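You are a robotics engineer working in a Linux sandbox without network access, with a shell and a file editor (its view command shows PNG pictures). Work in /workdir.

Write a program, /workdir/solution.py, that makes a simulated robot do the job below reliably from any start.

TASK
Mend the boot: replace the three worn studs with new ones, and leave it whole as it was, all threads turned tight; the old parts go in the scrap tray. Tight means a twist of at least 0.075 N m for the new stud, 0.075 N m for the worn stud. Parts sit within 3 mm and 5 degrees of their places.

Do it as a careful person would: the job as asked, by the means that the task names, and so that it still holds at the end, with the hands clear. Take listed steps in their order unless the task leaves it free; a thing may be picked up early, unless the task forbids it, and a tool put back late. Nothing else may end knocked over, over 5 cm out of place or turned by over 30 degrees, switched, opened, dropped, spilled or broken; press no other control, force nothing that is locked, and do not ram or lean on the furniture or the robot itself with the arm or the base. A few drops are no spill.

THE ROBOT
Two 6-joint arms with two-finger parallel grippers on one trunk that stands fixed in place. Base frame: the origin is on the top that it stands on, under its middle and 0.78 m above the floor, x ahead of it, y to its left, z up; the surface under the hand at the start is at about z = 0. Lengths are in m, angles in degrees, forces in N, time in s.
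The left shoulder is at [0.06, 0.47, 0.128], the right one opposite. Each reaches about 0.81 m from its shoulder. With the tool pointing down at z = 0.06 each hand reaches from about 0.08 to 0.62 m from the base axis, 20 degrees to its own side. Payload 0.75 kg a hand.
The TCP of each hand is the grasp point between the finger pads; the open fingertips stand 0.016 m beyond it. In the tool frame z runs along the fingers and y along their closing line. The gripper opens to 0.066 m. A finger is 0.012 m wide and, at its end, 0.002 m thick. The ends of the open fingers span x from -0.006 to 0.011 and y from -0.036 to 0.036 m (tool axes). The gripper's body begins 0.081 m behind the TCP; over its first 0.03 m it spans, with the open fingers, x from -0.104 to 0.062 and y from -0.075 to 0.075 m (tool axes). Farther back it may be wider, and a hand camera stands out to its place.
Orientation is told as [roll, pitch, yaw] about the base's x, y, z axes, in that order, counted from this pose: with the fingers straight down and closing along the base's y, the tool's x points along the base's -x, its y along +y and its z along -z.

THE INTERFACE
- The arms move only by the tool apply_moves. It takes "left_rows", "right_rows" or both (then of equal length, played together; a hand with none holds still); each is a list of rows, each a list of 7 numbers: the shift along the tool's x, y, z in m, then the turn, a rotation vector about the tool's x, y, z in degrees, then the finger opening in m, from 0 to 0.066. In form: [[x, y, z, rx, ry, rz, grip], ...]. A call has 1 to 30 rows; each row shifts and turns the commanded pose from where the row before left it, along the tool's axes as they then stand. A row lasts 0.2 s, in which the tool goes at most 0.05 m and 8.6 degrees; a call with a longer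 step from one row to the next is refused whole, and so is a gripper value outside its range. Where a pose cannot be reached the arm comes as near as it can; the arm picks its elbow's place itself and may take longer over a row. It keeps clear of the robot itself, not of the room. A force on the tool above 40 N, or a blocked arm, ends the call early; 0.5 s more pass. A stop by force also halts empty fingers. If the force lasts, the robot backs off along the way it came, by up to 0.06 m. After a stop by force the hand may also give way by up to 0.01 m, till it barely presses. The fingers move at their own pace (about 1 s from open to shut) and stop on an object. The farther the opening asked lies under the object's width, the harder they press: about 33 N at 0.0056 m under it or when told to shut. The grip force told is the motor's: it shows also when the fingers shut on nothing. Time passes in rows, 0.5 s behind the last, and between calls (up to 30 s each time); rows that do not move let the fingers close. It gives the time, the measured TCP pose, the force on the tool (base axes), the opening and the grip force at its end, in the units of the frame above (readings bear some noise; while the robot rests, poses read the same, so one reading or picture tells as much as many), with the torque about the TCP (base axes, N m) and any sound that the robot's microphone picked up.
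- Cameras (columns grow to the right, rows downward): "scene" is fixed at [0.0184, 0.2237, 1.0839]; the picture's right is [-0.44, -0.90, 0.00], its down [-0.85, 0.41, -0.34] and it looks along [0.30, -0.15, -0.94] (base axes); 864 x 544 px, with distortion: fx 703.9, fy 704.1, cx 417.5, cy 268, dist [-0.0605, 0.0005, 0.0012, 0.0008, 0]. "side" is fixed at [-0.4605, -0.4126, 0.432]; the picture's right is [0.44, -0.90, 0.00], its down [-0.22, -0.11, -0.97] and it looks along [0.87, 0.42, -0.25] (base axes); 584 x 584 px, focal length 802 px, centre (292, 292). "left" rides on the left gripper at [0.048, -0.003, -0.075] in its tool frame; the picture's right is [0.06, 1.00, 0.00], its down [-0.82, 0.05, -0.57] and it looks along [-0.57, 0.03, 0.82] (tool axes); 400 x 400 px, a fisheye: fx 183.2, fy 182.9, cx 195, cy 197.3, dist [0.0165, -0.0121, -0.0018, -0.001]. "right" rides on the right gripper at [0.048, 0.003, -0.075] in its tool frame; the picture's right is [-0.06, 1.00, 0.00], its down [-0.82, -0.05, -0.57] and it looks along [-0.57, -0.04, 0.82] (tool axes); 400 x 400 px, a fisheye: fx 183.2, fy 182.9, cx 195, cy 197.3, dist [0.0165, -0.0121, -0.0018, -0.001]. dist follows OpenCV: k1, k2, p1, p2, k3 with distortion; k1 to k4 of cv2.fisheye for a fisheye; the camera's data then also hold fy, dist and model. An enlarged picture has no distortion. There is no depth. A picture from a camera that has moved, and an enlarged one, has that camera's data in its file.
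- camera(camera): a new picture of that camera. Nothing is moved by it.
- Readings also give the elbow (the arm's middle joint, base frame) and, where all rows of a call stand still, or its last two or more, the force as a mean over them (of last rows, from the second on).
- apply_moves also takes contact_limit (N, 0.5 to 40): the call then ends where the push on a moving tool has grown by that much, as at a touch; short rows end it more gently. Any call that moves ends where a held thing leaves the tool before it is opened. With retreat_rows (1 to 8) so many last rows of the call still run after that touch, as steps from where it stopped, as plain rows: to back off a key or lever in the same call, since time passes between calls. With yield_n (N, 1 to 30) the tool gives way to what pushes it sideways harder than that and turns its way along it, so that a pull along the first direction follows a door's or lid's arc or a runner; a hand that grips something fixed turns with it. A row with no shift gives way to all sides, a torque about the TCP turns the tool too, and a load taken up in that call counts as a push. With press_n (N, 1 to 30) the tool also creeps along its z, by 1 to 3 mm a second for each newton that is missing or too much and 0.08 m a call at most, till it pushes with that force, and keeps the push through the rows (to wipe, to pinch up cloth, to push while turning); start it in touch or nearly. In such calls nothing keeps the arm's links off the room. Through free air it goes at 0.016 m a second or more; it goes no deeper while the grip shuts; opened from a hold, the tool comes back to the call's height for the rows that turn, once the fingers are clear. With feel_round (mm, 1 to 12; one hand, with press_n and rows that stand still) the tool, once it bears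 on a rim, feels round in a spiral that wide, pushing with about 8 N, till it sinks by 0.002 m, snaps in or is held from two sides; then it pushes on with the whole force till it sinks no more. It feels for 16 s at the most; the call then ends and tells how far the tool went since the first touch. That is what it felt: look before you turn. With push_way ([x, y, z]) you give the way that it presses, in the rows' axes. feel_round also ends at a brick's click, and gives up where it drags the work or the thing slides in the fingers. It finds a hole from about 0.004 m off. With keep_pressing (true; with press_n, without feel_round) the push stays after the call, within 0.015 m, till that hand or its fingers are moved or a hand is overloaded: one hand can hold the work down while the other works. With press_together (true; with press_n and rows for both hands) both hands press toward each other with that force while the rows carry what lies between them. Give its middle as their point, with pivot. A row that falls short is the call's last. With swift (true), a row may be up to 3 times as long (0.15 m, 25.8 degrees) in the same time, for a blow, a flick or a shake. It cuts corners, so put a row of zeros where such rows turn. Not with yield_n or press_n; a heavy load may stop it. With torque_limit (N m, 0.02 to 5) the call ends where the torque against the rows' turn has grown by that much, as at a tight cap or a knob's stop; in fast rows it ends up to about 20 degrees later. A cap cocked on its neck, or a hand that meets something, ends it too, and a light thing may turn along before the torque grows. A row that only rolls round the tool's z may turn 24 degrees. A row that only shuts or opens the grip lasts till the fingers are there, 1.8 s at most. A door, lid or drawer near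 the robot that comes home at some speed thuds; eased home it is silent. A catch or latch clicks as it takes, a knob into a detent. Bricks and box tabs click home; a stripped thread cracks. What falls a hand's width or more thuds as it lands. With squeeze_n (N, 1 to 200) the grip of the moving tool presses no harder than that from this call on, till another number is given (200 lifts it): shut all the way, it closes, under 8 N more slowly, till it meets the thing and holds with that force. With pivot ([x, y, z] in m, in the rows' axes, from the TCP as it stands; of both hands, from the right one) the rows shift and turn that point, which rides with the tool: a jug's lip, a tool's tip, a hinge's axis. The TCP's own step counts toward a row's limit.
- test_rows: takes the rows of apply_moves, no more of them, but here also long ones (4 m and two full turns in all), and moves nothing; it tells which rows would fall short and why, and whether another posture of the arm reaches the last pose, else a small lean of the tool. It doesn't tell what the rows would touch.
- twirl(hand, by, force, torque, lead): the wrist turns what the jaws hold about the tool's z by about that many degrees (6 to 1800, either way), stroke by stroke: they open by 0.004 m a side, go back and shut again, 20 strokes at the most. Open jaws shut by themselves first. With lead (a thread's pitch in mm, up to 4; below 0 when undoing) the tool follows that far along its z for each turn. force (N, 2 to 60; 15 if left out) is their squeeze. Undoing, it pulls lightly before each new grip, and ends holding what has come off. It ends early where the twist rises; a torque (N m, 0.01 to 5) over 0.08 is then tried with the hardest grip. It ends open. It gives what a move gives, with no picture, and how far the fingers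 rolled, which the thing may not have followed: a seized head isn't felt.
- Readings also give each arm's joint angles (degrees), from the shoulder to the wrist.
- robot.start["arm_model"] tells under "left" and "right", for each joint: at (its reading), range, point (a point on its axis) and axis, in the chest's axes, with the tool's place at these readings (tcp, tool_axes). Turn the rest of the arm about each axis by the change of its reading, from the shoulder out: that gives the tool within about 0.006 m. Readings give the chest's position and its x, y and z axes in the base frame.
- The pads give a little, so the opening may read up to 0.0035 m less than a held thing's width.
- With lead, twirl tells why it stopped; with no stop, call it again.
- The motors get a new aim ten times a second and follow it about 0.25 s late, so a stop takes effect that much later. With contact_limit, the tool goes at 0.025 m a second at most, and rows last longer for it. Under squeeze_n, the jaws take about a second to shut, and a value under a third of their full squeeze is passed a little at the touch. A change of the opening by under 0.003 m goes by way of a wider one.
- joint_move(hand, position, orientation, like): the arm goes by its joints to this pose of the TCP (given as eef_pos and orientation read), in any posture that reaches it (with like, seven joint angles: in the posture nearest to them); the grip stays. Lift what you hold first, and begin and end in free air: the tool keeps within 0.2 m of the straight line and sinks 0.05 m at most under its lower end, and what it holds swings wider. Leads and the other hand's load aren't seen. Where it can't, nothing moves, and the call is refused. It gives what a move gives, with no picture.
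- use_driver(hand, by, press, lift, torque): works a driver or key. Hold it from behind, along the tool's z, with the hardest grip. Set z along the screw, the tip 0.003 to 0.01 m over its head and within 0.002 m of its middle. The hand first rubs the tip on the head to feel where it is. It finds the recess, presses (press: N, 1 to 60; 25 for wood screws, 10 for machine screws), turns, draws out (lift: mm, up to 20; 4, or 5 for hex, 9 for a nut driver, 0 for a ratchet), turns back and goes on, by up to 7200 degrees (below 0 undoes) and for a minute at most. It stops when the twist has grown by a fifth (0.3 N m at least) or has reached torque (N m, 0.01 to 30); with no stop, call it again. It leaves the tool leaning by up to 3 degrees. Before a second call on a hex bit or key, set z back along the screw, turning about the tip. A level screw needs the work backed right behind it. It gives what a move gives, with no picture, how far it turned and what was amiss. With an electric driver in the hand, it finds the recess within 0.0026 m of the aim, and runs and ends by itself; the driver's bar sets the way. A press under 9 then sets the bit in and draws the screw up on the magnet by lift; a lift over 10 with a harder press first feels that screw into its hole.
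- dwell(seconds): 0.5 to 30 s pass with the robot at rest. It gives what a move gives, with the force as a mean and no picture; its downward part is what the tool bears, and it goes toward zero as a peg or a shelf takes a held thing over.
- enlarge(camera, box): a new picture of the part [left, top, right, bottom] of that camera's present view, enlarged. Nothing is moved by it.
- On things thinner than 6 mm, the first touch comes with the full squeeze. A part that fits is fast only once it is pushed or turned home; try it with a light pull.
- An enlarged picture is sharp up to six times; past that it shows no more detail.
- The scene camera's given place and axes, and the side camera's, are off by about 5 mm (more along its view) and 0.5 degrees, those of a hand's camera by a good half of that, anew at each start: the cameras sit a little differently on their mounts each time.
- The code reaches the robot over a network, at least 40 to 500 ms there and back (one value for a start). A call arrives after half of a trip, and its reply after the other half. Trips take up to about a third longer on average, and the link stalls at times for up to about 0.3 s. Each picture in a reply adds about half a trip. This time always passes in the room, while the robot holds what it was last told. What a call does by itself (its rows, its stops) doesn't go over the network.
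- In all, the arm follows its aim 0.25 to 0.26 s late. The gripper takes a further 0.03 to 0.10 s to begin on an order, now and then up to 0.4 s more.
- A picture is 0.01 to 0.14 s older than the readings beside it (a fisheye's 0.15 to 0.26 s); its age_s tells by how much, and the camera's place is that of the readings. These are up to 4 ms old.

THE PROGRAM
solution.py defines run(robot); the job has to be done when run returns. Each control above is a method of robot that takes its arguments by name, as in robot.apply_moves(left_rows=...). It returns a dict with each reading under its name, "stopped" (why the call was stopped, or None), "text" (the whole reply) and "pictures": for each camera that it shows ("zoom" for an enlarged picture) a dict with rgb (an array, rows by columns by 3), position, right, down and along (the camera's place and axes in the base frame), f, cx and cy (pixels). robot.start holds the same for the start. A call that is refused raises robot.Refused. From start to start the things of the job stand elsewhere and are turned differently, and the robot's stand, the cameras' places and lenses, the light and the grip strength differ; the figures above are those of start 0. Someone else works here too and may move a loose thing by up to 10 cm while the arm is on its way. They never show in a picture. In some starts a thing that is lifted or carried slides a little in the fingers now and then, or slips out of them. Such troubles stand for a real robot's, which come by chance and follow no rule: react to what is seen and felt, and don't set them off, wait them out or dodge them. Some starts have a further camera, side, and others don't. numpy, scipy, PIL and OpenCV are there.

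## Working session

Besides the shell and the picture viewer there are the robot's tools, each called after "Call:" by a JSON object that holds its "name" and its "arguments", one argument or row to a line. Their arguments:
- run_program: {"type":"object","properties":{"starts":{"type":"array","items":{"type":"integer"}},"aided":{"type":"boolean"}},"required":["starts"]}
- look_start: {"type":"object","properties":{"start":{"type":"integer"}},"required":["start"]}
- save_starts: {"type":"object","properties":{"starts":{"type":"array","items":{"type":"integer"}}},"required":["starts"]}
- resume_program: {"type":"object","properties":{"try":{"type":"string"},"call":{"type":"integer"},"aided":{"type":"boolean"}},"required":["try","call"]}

Start 0 reads:
t: 0.0
left_eef_pos: [0.3009, 0.4703, 0.3253]
left_orientation: [-0.1, 0.6, 0.0]
left_contact_force: [0.5, -0.1, 0.4]
left_ft_torque: [0.03, 0.02, 0.01]
left_grip_width: 0.0659
left_gripper_force: 0.1
left_joint angles: [-0.2, -19.1, 0.0, 90.9, 0.1, 108.9, -0.2]
left_elbow: [0.016, 0.4686, 0.4314]
right_eef_pos: [0.3077, -0.1745, 0.3138]
right_orientation: [-0.7, 0.4, 0.2]
right_contact_force: [0.4, -0.2, 0.3]
right_ft_torque: [0.04, -0.03, 0.01]
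right_grip_width: 0.0658
right_gripper_force: 0.0
right_joint angles: [50.1, 8.9, 0.0, 62.0, -0.1, 110.0, 49.8]
right_elbow: [0.1271, -0.3918, 0.414]
chest position: [0.0, -0.0, 0.1279]
chest axes: [[1.0, -0.0002, 0.0], [0.0002, 1.0, 0.0], [0.0, 0.0, 1.0]]
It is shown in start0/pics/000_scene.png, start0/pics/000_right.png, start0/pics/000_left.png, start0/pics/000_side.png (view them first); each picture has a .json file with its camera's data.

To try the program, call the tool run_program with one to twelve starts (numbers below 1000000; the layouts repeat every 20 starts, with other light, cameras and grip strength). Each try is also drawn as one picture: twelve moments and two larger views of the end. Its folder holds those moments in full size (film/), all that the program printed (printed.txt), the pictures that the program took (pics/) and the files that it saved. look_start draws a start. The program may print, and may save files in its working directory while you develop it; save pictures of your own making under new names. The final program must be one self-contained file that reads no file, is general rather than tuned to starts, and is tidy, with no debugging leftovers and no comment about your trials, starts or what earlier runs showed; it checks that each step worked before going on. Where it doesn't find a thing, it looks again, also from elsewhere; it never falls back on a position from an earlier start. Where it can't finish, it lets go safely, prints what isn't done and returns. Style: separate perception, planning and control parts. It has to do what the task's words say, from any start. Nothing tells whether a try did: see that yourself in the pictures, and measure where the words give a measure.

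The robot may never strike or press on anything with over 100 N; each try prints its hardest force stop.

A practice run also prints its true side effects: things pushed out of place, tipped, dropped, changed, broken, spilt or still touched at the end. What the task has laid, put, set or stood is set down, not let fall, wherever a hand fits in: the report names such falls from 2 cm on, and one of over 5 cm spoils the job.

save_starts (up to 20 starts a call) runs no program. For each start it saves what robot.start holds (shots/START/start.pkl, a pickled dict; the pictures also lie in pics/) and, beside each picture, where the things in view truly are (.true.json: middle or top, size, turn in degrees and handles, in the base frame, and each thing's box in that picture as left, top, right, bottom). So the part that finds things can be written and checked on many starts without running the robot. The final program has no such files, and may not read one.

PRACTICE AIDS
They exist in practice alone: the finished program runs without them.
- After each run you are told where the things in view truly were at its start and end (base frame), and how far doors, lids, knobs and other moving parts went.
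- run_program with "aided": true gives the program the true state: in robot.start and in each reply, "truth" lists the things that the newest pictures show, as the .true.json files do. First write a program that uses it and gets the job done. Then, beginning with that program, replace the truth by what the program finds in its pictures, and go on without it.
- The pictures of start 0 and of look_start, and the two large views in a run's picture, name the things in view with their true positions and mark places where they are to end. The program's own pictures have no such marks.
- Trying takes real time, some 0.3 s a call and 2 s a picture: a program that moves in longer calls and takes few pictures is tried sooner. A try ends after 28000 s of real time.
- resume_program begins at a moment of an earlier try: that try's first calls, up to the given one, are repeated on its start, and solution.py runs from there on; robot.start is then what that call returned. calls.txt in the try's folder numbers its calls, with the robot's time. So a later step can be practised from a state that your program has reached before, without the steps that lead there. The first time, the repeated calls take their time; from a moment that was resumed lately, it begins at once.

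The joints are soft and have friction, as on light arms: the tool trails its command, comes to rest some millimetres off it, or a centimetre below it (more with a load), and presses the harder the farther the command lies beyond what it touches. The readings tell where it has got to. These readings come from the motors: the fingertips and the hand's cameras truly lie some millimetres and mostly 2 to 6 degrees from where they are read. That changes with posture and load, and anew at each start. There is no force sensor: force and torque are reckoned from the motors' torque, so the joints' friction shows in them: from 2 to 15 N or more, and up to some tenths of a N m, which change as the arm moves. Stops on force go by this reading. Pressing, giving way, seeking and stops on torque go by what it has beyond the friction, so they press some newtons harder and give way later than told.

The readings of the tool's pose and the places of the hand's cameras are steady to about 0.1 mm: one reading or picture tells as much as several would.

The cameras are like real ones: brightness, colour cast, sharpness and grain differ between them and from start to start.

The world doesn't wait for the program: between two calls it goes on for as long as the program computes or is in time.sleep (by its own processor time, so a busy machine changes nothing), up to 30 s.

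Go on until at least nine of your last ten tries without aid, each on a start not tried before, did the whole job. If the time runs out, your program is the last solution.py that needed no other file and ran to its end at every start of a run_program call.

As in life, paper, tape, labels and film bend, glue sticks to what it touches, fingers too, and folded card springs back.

```bash
cd /workdir; ls -laR . | head -60; nproc; free -g; python3 -c "import cv2, numpy, scipy; print(cv2.__version__, numpy.__version__, scipy.__version__)"
```

```text
.:
total 16
drwxr-xr-x  4 agent agent 4096 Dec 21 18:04 .
drwxr-xr-x 22 root  root  4096 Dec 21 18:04 ..
drwxr-xr-x  2 agent agent 4096 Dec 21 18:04 pics
drwxr-xr-x  3 agent agent 4096 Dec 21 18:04 start0

./pics:
total 8
drwxr-xr-x 2 agent agent 4096 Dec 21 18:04 .
drwxr-xr-x 4 agent agent 4096 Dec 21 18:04 ..

./start0:
total 12
drwxr-xr-x 3 agent agent 4096 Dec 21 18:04 .
drwxr-xr-x 4 agent agent 4096 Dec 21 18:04 ..
drwxr-xr-x 2 agent agent 4096 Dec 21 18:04 pics

./start0/pics:
total 1436
drwxr-xr-x 2 agent agent   4096 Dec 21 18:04 .
drwxr-xr-x 3 agent agent   4096 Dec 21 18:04 ..
-rw-r--r-- 1 agent agent    274 Jan  1  1970 000_left.json
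-rw-r--r-- 1 agent agent 192943 Jan  1  1970 000_left.png
-rw-r--r-- 1 agent agent    274 Jan  1  1970 000_right.json
-rw-r--r-- 1 agent agent 198848 Jan  1  1970 000_right.png
-rw-r--r-- 1 agent agent    277 Jan  1  1970 000_scene.json
-rw-r--r-- 1 agent agent 609700 Jan  1  1970 000_scene.png
-rw-r--r-- 1 agent agent    199 Jan  1  1970 000_side.json
-rw-r--r-- 1 agent agent 436853 Jan  1  1970 000_side.png
2
               total        used        free      shared  buff/cache   available
Mem:               3           0           3           0           0           3
Swap:              0           0           0
4.12.0 2.3.5 1.16.1
```

View /workdir/start0/pics/000_scene.png

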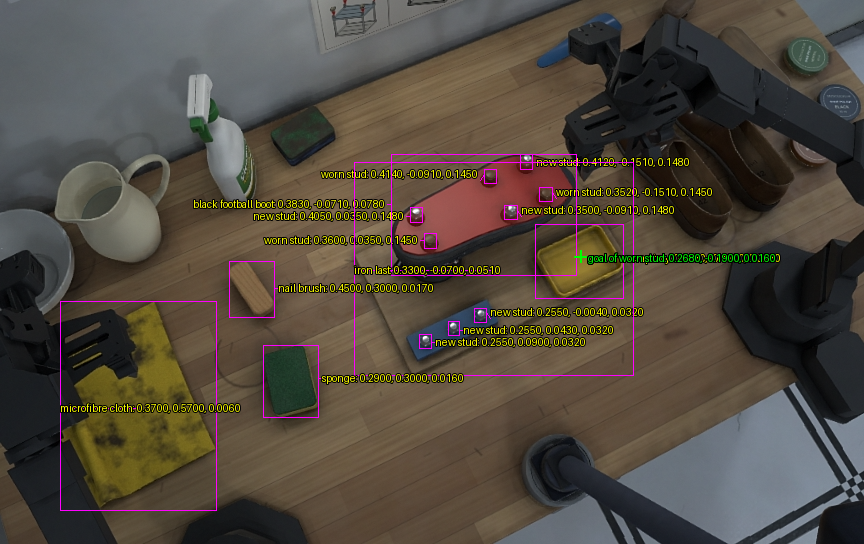

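View /workdir/start0/pics/000_right.png

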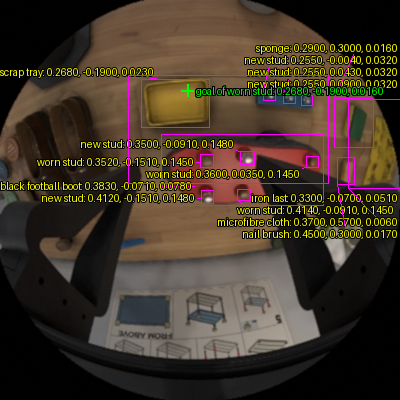

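View /workdir/start0/pics/000_left.png

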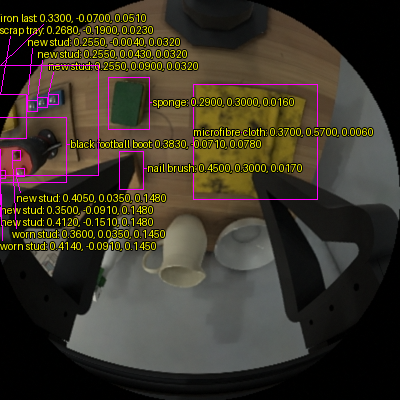

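View /workdir/start0/pics/000_side.png

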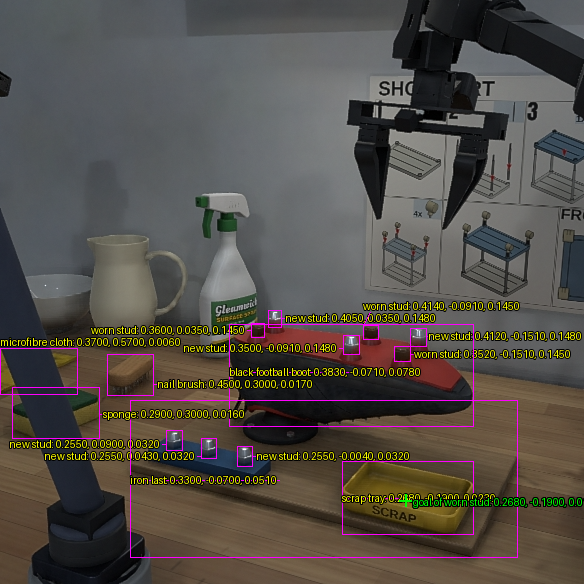

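Call:
{"name": "save_starts", "arguments": {
  "starts": [0,1,2,3,4,5,6,7,8,9,10,11,12,13,14,15,16,17,18,19]
}}

```text
shots/0: start.pkl, pics/000_scene.true.json, pics/000_right.true.json, pics/000_left.true.json, pics/000_side.true.json
shots/1: start.pkl, pics/000_scene.true.json, pics/000_right.true.json, pics/000_left.true.json, pics/000_side.true.json
shots/2: start.pkl, pics/000_scene.true.json, pics/000_right.true.json, pics/000_left.true.json, pics/000_side.true.json
shots/3: start.pkl, pics/000_scene.true.json, pics/000_right.true.json, pics/000_left.true.json, pics/000_side.true.json
shots/4: start.pkl, pics/000_scene.true.json, pics/000_right.true.json, pics/000_left.true.json, pics/000_side.true.json
shots/5: start.pkl, pics/000_scene.true.json, pics/000_right.true.json, pics/000_left.true.json, pics/000_side.true.json
shots/6: start.pkl, pics/000_scene.true.json, pics/000_right.true.json, pics/000_left.true.json, pics/000_side.true.json
shots/7: start.pkl, pics/000_scene.true.json, pics/000_right.true.json, pics/000_left.true.json, pics/000_side.true.json
shots/8: start.pkl, pics/000_scene.true.json, pics/000_right.true.json, pics/000_left.true.json, pics/000_side.true.json
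shots/9: start.pkl, pics/000_scene.true.json, pics/000_right.true.json, pics/000_left.true.json, pics/000_side.true.json
shots/10: start.pkl, pics/000_scene.true.json, pics/000_right.true.json, pics/000_left.true.json, pics/000_side.true.json
shots/11: start.pkl, pics/000_scene.true.json, pics/000_right.true.json, pics/000_left.true.json, pics/000_side.true.json
shots/12: start.pkl, pics/000_scene.true.json, pics/000_right.true.json, pics/000_left.true.json, pics/000_side.true.json
shots/13: start.pkl, pics/000_scene.true.json, pics/000_right.true.json, pics/000_left.true.json, pics/000_side.true.json
shots/14: start.pkl, pics/000_scene.true.json, pics/000_right.true.json, pics/000_left.true.json, pics/000_side.true.json
shots/15: start.pkl, pics/000_scene.true.json, pics/000_right.true.json, pics/000_left.true.json, pics/000_side.true.json
shots/16: start.pkl, pics/000_scene.true.json, pics/000_right.true.json, pics/000_left.true.json, pics/000_side.true.json
shots/17: start.pkl, pics/000_scene.true.json, pics/000_right.true.json, pics/000_left.true.json, pics/000_side.true.json
shots/18: start.pkl, pics/000_scene.true.json, pics/000_right.true.json, pics/000_left.true.json, pics/000_side.true.json
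shots/19: start.pkl, pics/000_scene.true.json, pics/000_right.true.json, pics/000_left.true.json, pics/000_side.true.json
```

```bash
cd /workdir; cat start0/pics/*.json; ls -R shots | head -40
```

```text
{"position": [0.254, 0.467, 0.4003], "right": [-0.0595, 0.9982, -0.0009], "down": [0.8223, 0.0496, 0.5668], "along": [0.5659, 0.0329, -0.8239], "f": 183.2, "cx": 195.0, "cy": 197.3, "fy": 182.9, "dist": [0.0165, -0.0121, -0.0018, -0.001], "model": "fisheye", "age_s": 0.201}{"position": [0.26, -0.1704, 0.3895], "right": [0.0566, 0.9983, -0.0139], "down": [0.8206, -0.0386, 0.5702], "along": [0.5687, -0.0437, -0.8214], "f": 183.2, "cx": 195.0, "cy": 197.3, "fy": 182.9, "dist": [0.0165, -0.0121, -0.0018, -0.001], "model": "fisheye", "age_s": 0.2}{"position": [0.0184, 0.2237, 1.0839], "right": [-0.4365, -0.8997, 0.0], "down": [-0.8467, 0.4108, -0.3382], "along": [0.3043, -0.1476, -0.9411], "f": 703.9, "cx": 417.5, "cy": 268.0, "fy": 704.1, "dist": [-0.0605, 0.0005, 0.0012, 0.0008, 0], "model": "radial", "age_s": 0.052}{"position": [-0.4605, -0.4126, 0.432], "right": [0.4371, -0.8994, 0.0], "down": [-0.2227, -0.1082, -0.9689], "along": [0.8714, 0.4235, -0.2476], "f": 802.3, "cx": 292.0, "cy": 292.0, "age_s": 0.042}shots:
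0
1
10
11
12
13
14
15
16
17
18
19
2
3
4
5
6
7
8
9

shots/0:
pics
start.pkl

shots/0/pics:
000_left.json
000_left.png
000_left.true.json
000_right.json
000_right.png
000_right.true.json
000_scene.json
000_scene.png
000_scene.true.json
000_side.json
000_side.png
000_side.true.json
```

```bash
cd /workdir; cat shots/0/pics/000_scene.true.json; echo; python3 -c "
import pickle
s=pickle.load(open('shots/0/start.pkl','rb'))
for k,v in s.items():
    if k=='pictures':
        for c,p in v.items(): print(c,{kk:(vv if kk!='rgb' else vv.shape) for kk,vv in p.items()})
    else: print(k,':',v)
"
```

```text
{"time_s": 0.0, "things": [{"name": "new stud", "centre": [0.405, 0.035, 0.148], "size": [0.019, 0.017, 0.026], "yaw": 180.0, "tilt": 0, "foot_top_z": [0.135, 0.16], "box": [410, 207, 422, 222]}, {"name": "new stud", "centre": [0.255, 0.09, 0.032], "size": [0.019, 0.017, 0.026], "yaw": 180.0, "tilt": 0, "foot_top_z": [0.02, 0.045], "box": [419, 334, 431, 348]}, {"name": "new stud", "centre": [0.255, 0.043, 0.032], "size": [0.019, 0.017, 0.026], "yaw": 180.0, "tilt": 0, "foot_top_z": [0.02, 0.045], "box": [448, 321, 459, 335]}, {"name": "new stud", "centre": [0.35, -0.091, 0.148], "size": [0.019, 0.017, 0.026], "yaw": 180.0, "tilt": 0, "foot_top_z": [0.135, 0.16], "box": [504, 205, 517, 219]}, {"name": "new stud", "centre": [0.412, -0.151, 0.148], "size": [0.019, 0.017, 0.026], "yaw": 180.0, "tilt": 0, "foot_top_z": [0.135, 0.16], "box": [520, 154, 532, 169]}, {"name": "new stud", "centre": [0.255, -0.004, 0.032], "size": [0.019, 0.017, 0.026], "yaw": 180.0, "tilt": 0, "foot_top_z": [0.02, 0.045], "box": [474, 308, 486, 322]}, {"name": "worn stud", "centre": [0.36, 0.035, 0.145], "size": [0.019, 0.017, 0.02], "yaw": 180.0, "tilt": 0, "foot_top_z": [0.135, 0.155], "box": [424, 233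, 436, 248]}, {"name": "worn stud", "centre": [0.414, -0.091, 0.145], "size": [0.019, 0.017, 0.02], "yaw": 180.0, "tilt": 0, "foot_top_z": [0.135, 0.155], "box": [484, 169, 496, 183]}, {"name": "worn stud", "centre": [0.352, -0.151, 0.145], "size": [0.019, 0.017, 0.02], "yaw": 180.0, "tilt": 0, "foot_top_z": [0.135, 0.155], "box": [539, 187, 552, 201]}, {"name": "scrap tray", "top": [0.268, -0.19, 0.016], "size": [0.079, 0.114], "yaw": 180.0}, {"name": "black football boot", "centre": [0.383, -0.071, 0.078], "size": [0.119, 0.309, 0.126], "yaw": 180.0, "tilt": 0, "foot_top_z": [0.016, 0.141], "box": [391, 154, 576, 275]}, {"name": "scrap tray", "centre": [0.268, -0.19, 0.023], "size": [0.085, 0.12, 0.022], "yaw": 180.0, "tilt": 0, "foot_top_z": [0.012, 0.034], "box": [535, 224, 623, 298]}, {"name": "iron last", "centre": [0.33, -0.07, 0.051], "size": [0.22, 0.4, 0.101], "yaw": 180.0, "tilt": 0, "foot_top_z": [0.0, 0.101], "box": [354, 162, 633, 375]}, {"name": "microfibre cloth", "centre": [0.37, 0.57, 0.006], "corners": [[0.505, 0.451, 0.004], [0.49, 0.7, 0.004], [0.236, 0.681, 0.005], [0.247, 0.441, 0.003]], "top_z": 0.027, "box": [60, 301, 216, 510]}, {"name": "sponge", "centre": [0.29, 0.3, 0.016], "corners": [[0.339, 0.322, 0.003], [0.251, 0.337, 0.003], [0.241, 0.278, 0.017], [0.329, 0.263, 0.029]], "top_z": 0.032, "box": [263, 345, 318, 417]}, {"name": "nail brush", "centre": [0.45, 0.3, 0.017], "size": [0.095, 0.036, 0.034], "yaw": 10.0, "tilt": 0, "foot_top_z": [0.0, 0.034], "box": [229, 261, 274, 317]}]}
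stopped : None
text : t: 0.0
left_eef_pos: [0.3009, 0.4703, 0.3253]
left_orientation: [-0.1, 0.6, 0.0]
left_contact_force: [0.5, -0.1, 0.4]
left_ft_torque: [0.03, 0.02, 0.01]
left_grip_width: 0.0659
left_gripper_force: 0.1
left_joint angles: [-0.2, -19.1, 0.0, 90.9, 0.1, 108.9, -0.2]
left_elbow: [0.016, 0.4686, 0.4314]
right_eef_pos: [0.3077, -0.1745, 0.3138]
right_orientation: [-0.7, 0.4, 0.2]
right_contact_force: [0.4, -0.2, 0.3]
right_ft_torque: [0.04, -0.03, 0.01]
right_grip_width: 0.0658
right_gripper_force: 0.0
right_joint angles: [50.1, 8.9, 0.0, 62.0, -0.1, 110.0, 49.8]
right_elbow: [0.1271, -0.3918, 0.414]
chest position: [0.0, -0.0, 0.1279]
chest axes: [[1.0, -0.0002, 0.0], [0.0002, 1.0, 0.0], [0.0, 0.0, 1.0]]
t : 0.0
left_eef_pos : [0.3009, 0.4703, 0.3253]
left_orientation : [-0.1, 0.6, 0.0]
left_contact_force : [0.5, -0.1, 0.4]
left_ft_torque : [0.03, 0.02, 0.01]
left_grip_width : 0.0659
left_gripper_force : 0.1
left_joint angles : [-0.2, -19.1, 0.0, 90.9, 0.1, 108.9, -0.2]
left_elbow : [0.016, 0.4686, 0.4314]
right_eef_pos : [0.3077, -0.1745, 0.3138]
right_orientation : [-0.7, 0.4, 0.2]
right_contact_force : [0.4, -0.2, 0.3]
right_ft_torque : [0.04, -0.03, 0.01]
right_grip_width : 0.0658
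right_gripper_force : 0.0
right_joint angles : [50.1, 8.9, 0.0, 62.0, -0.1, 110.0, 49.8]
right_elbow : [0.1271, -0.3918, 0.414]
chest position : [0.0, -0.0, 0.1279]
chest axes : [[1.0, -0.0002, 0.0], [0.0002, 1.0, 0.0], [0.0, 0.0, 1.0]]
scene {'position': array([0.0184, 0.2237, 1.0839]), 'right': array([-0.4365, -0.8997,  0.    ]), 'down': array([-0.8467,  0.4108, -0.3382]), 'along': array([ 0.3043, -0.1476, -0.9411]), 'f': 703.9, 'cx': 417.5, 'cy': 268.0, 'fy': 704.1, 'dist': array([-0.0605,  0.0005,  0.0012,  0.0008,  0.    ]), 'model': 'radial', 'age_s': 0.052, 'rgb': (544, 864, 3)}
right {'position': array([ 0.26  , -0.1704,  0.3895]), 'right': array([ 0.0566,  0.9983, -0.0139]), 'down': array([ 0.8206, -0.0386,  0.5702]), 'along': array([ 0.5687, -0.0437, -0.8214]), 'f': 183.2, 'cx': 195.0, 'cy': 197.3, 'fy': 182.9, 'dist': array([ 0.0165, -0.0121, -0.0018, -0.001 ]), 'model': 'fisheye', 'age_s': 0.2, 'rgb': (400, 400, 3)}
left {'position': array([0.254 , 0.467 , 0.4003]), 'right': array([-5.950e-02,  9.982e-01, -9.000e-04]), 'down': array([0.8223, 0.0496, 0.5668]), 'along': array([ 0.5659,  0.0329, -0.8239]), 'f': 183.2, 'cx': 195.0, 'cy': 197.3, 'fy': 182.9, 'dist': array([ 0.0165, -0.0121, -0.0018, -0.001 ]), 'model': 'fisheye', 'age_s': 0.201, 'rgb': (400, 400, 3)}
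side {'position': array([-0.4605, -0.4126,  0.432 ]), 'right': array([ 0.4371, -0.8994,  0.    ]), 'down': array([-0.2227, -0.1082, -0.9689]), 'along': array([ 0.8714,  0.4235, -0.2476]), 'f': 802.3, 'cx': 292.0, 'cy': 292.0, 'age_s': 0.042, 'rgb': (584, 584, 3)}
arm_model : {'left': {'at': [-0.17, -19.11, 0.0, 90.87, 0.08, 108.89, -0.21], 'range': [[-175.0, 175.0], [-104.0, 70.0], [0.0, 0.0], [2.0, 178.0], [-175.0, 175.0], [-105.0, 126.0], [-175.0, 175.0]], 'point': [[0.06, 0.47, -0.048], [0.06, 0.47, 0.0], [0.06, 0.47, 0.0], [0.0181, 0.4699, 0.303], [0.208, 0.4704, 0.3656], [0.303, 0.4707, 0.3969], [0.3018, 0.4706, 0.2922]], 'axis': [[0.0, 0.0, -1.0], [-0.0029, 1.0, 0.0], [0.0, 0.0, 0.0], [-0.0029, 1.0, 0.0], [-0.9498, -0.0028, -0.313], [-0.0025, 1.0, -0.0013], [0.0113, 0.0013, 0.9999]], 'slides': [False, False, False, False, False, False, False], 'tcp': [0.3008, 0.4704, 0.1972], 'tool_axes': [[-0.9999, 0.0004, 0.0105], [0.0004, 1.0, -0.0013], [-0.0105, -0.0013, -0.9999]]}, 'right': {'at': [50.11, 8.87, 0.0, 62.02, -0.14, 109.98, 49.84], 'range': [[-175.0, 175.0], [-104.0, 70.0], [0.0, 0.0], [2.0, 178.0], [-175.0, 175.0], [-105.0, 126.0], [-175.0, 175.0]], 'point': [[0.06, -0.47, -0.048], [0.06, -0.47, 0.0], [0.06, -0.47, 0.0], [0.1274, -0.3894, 0.2873], [0.2486, -0.2444, 0.3528], [0.3092, -0.1719, 0.3855], [0.3084, -0.1733, 0.2808]], 'axis': [[0.0, 0.0, 1.0], [-0.7672, 0.6414, 0.0], [0.0, 0.0, 0.0], [-0.7672, 0.6414, 0.0], [0.606, 0.7249, 0.3275], [-0.7667, 0.642, -0.0024], [-0.0078, -0.013, -0.9999]], 'slides': [False, False, False, False, False, False, False], 'tcp': [0.3077, -0.1745, 0.1858], 'tool_axes': [[-1.0, -0.003, 0.0071], [-0.0031, 0.9999, -0.013], [-0.007, -0.013, -0.9999]]}}
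```

```bash
cd /workdir; python3 -c "
from PIL import Image
import numpy as np
W=Image.new('RGB',(4*576,5*363))
for i in range(20):
    im=Image.open(f'shots/{i}/pics/000_scene.png').resize((576,363))
    W.paste(im,((i%4)*576,(i//4)*363))
W.save('pics/all_scene.png')
"
```

```text
(no output)
```

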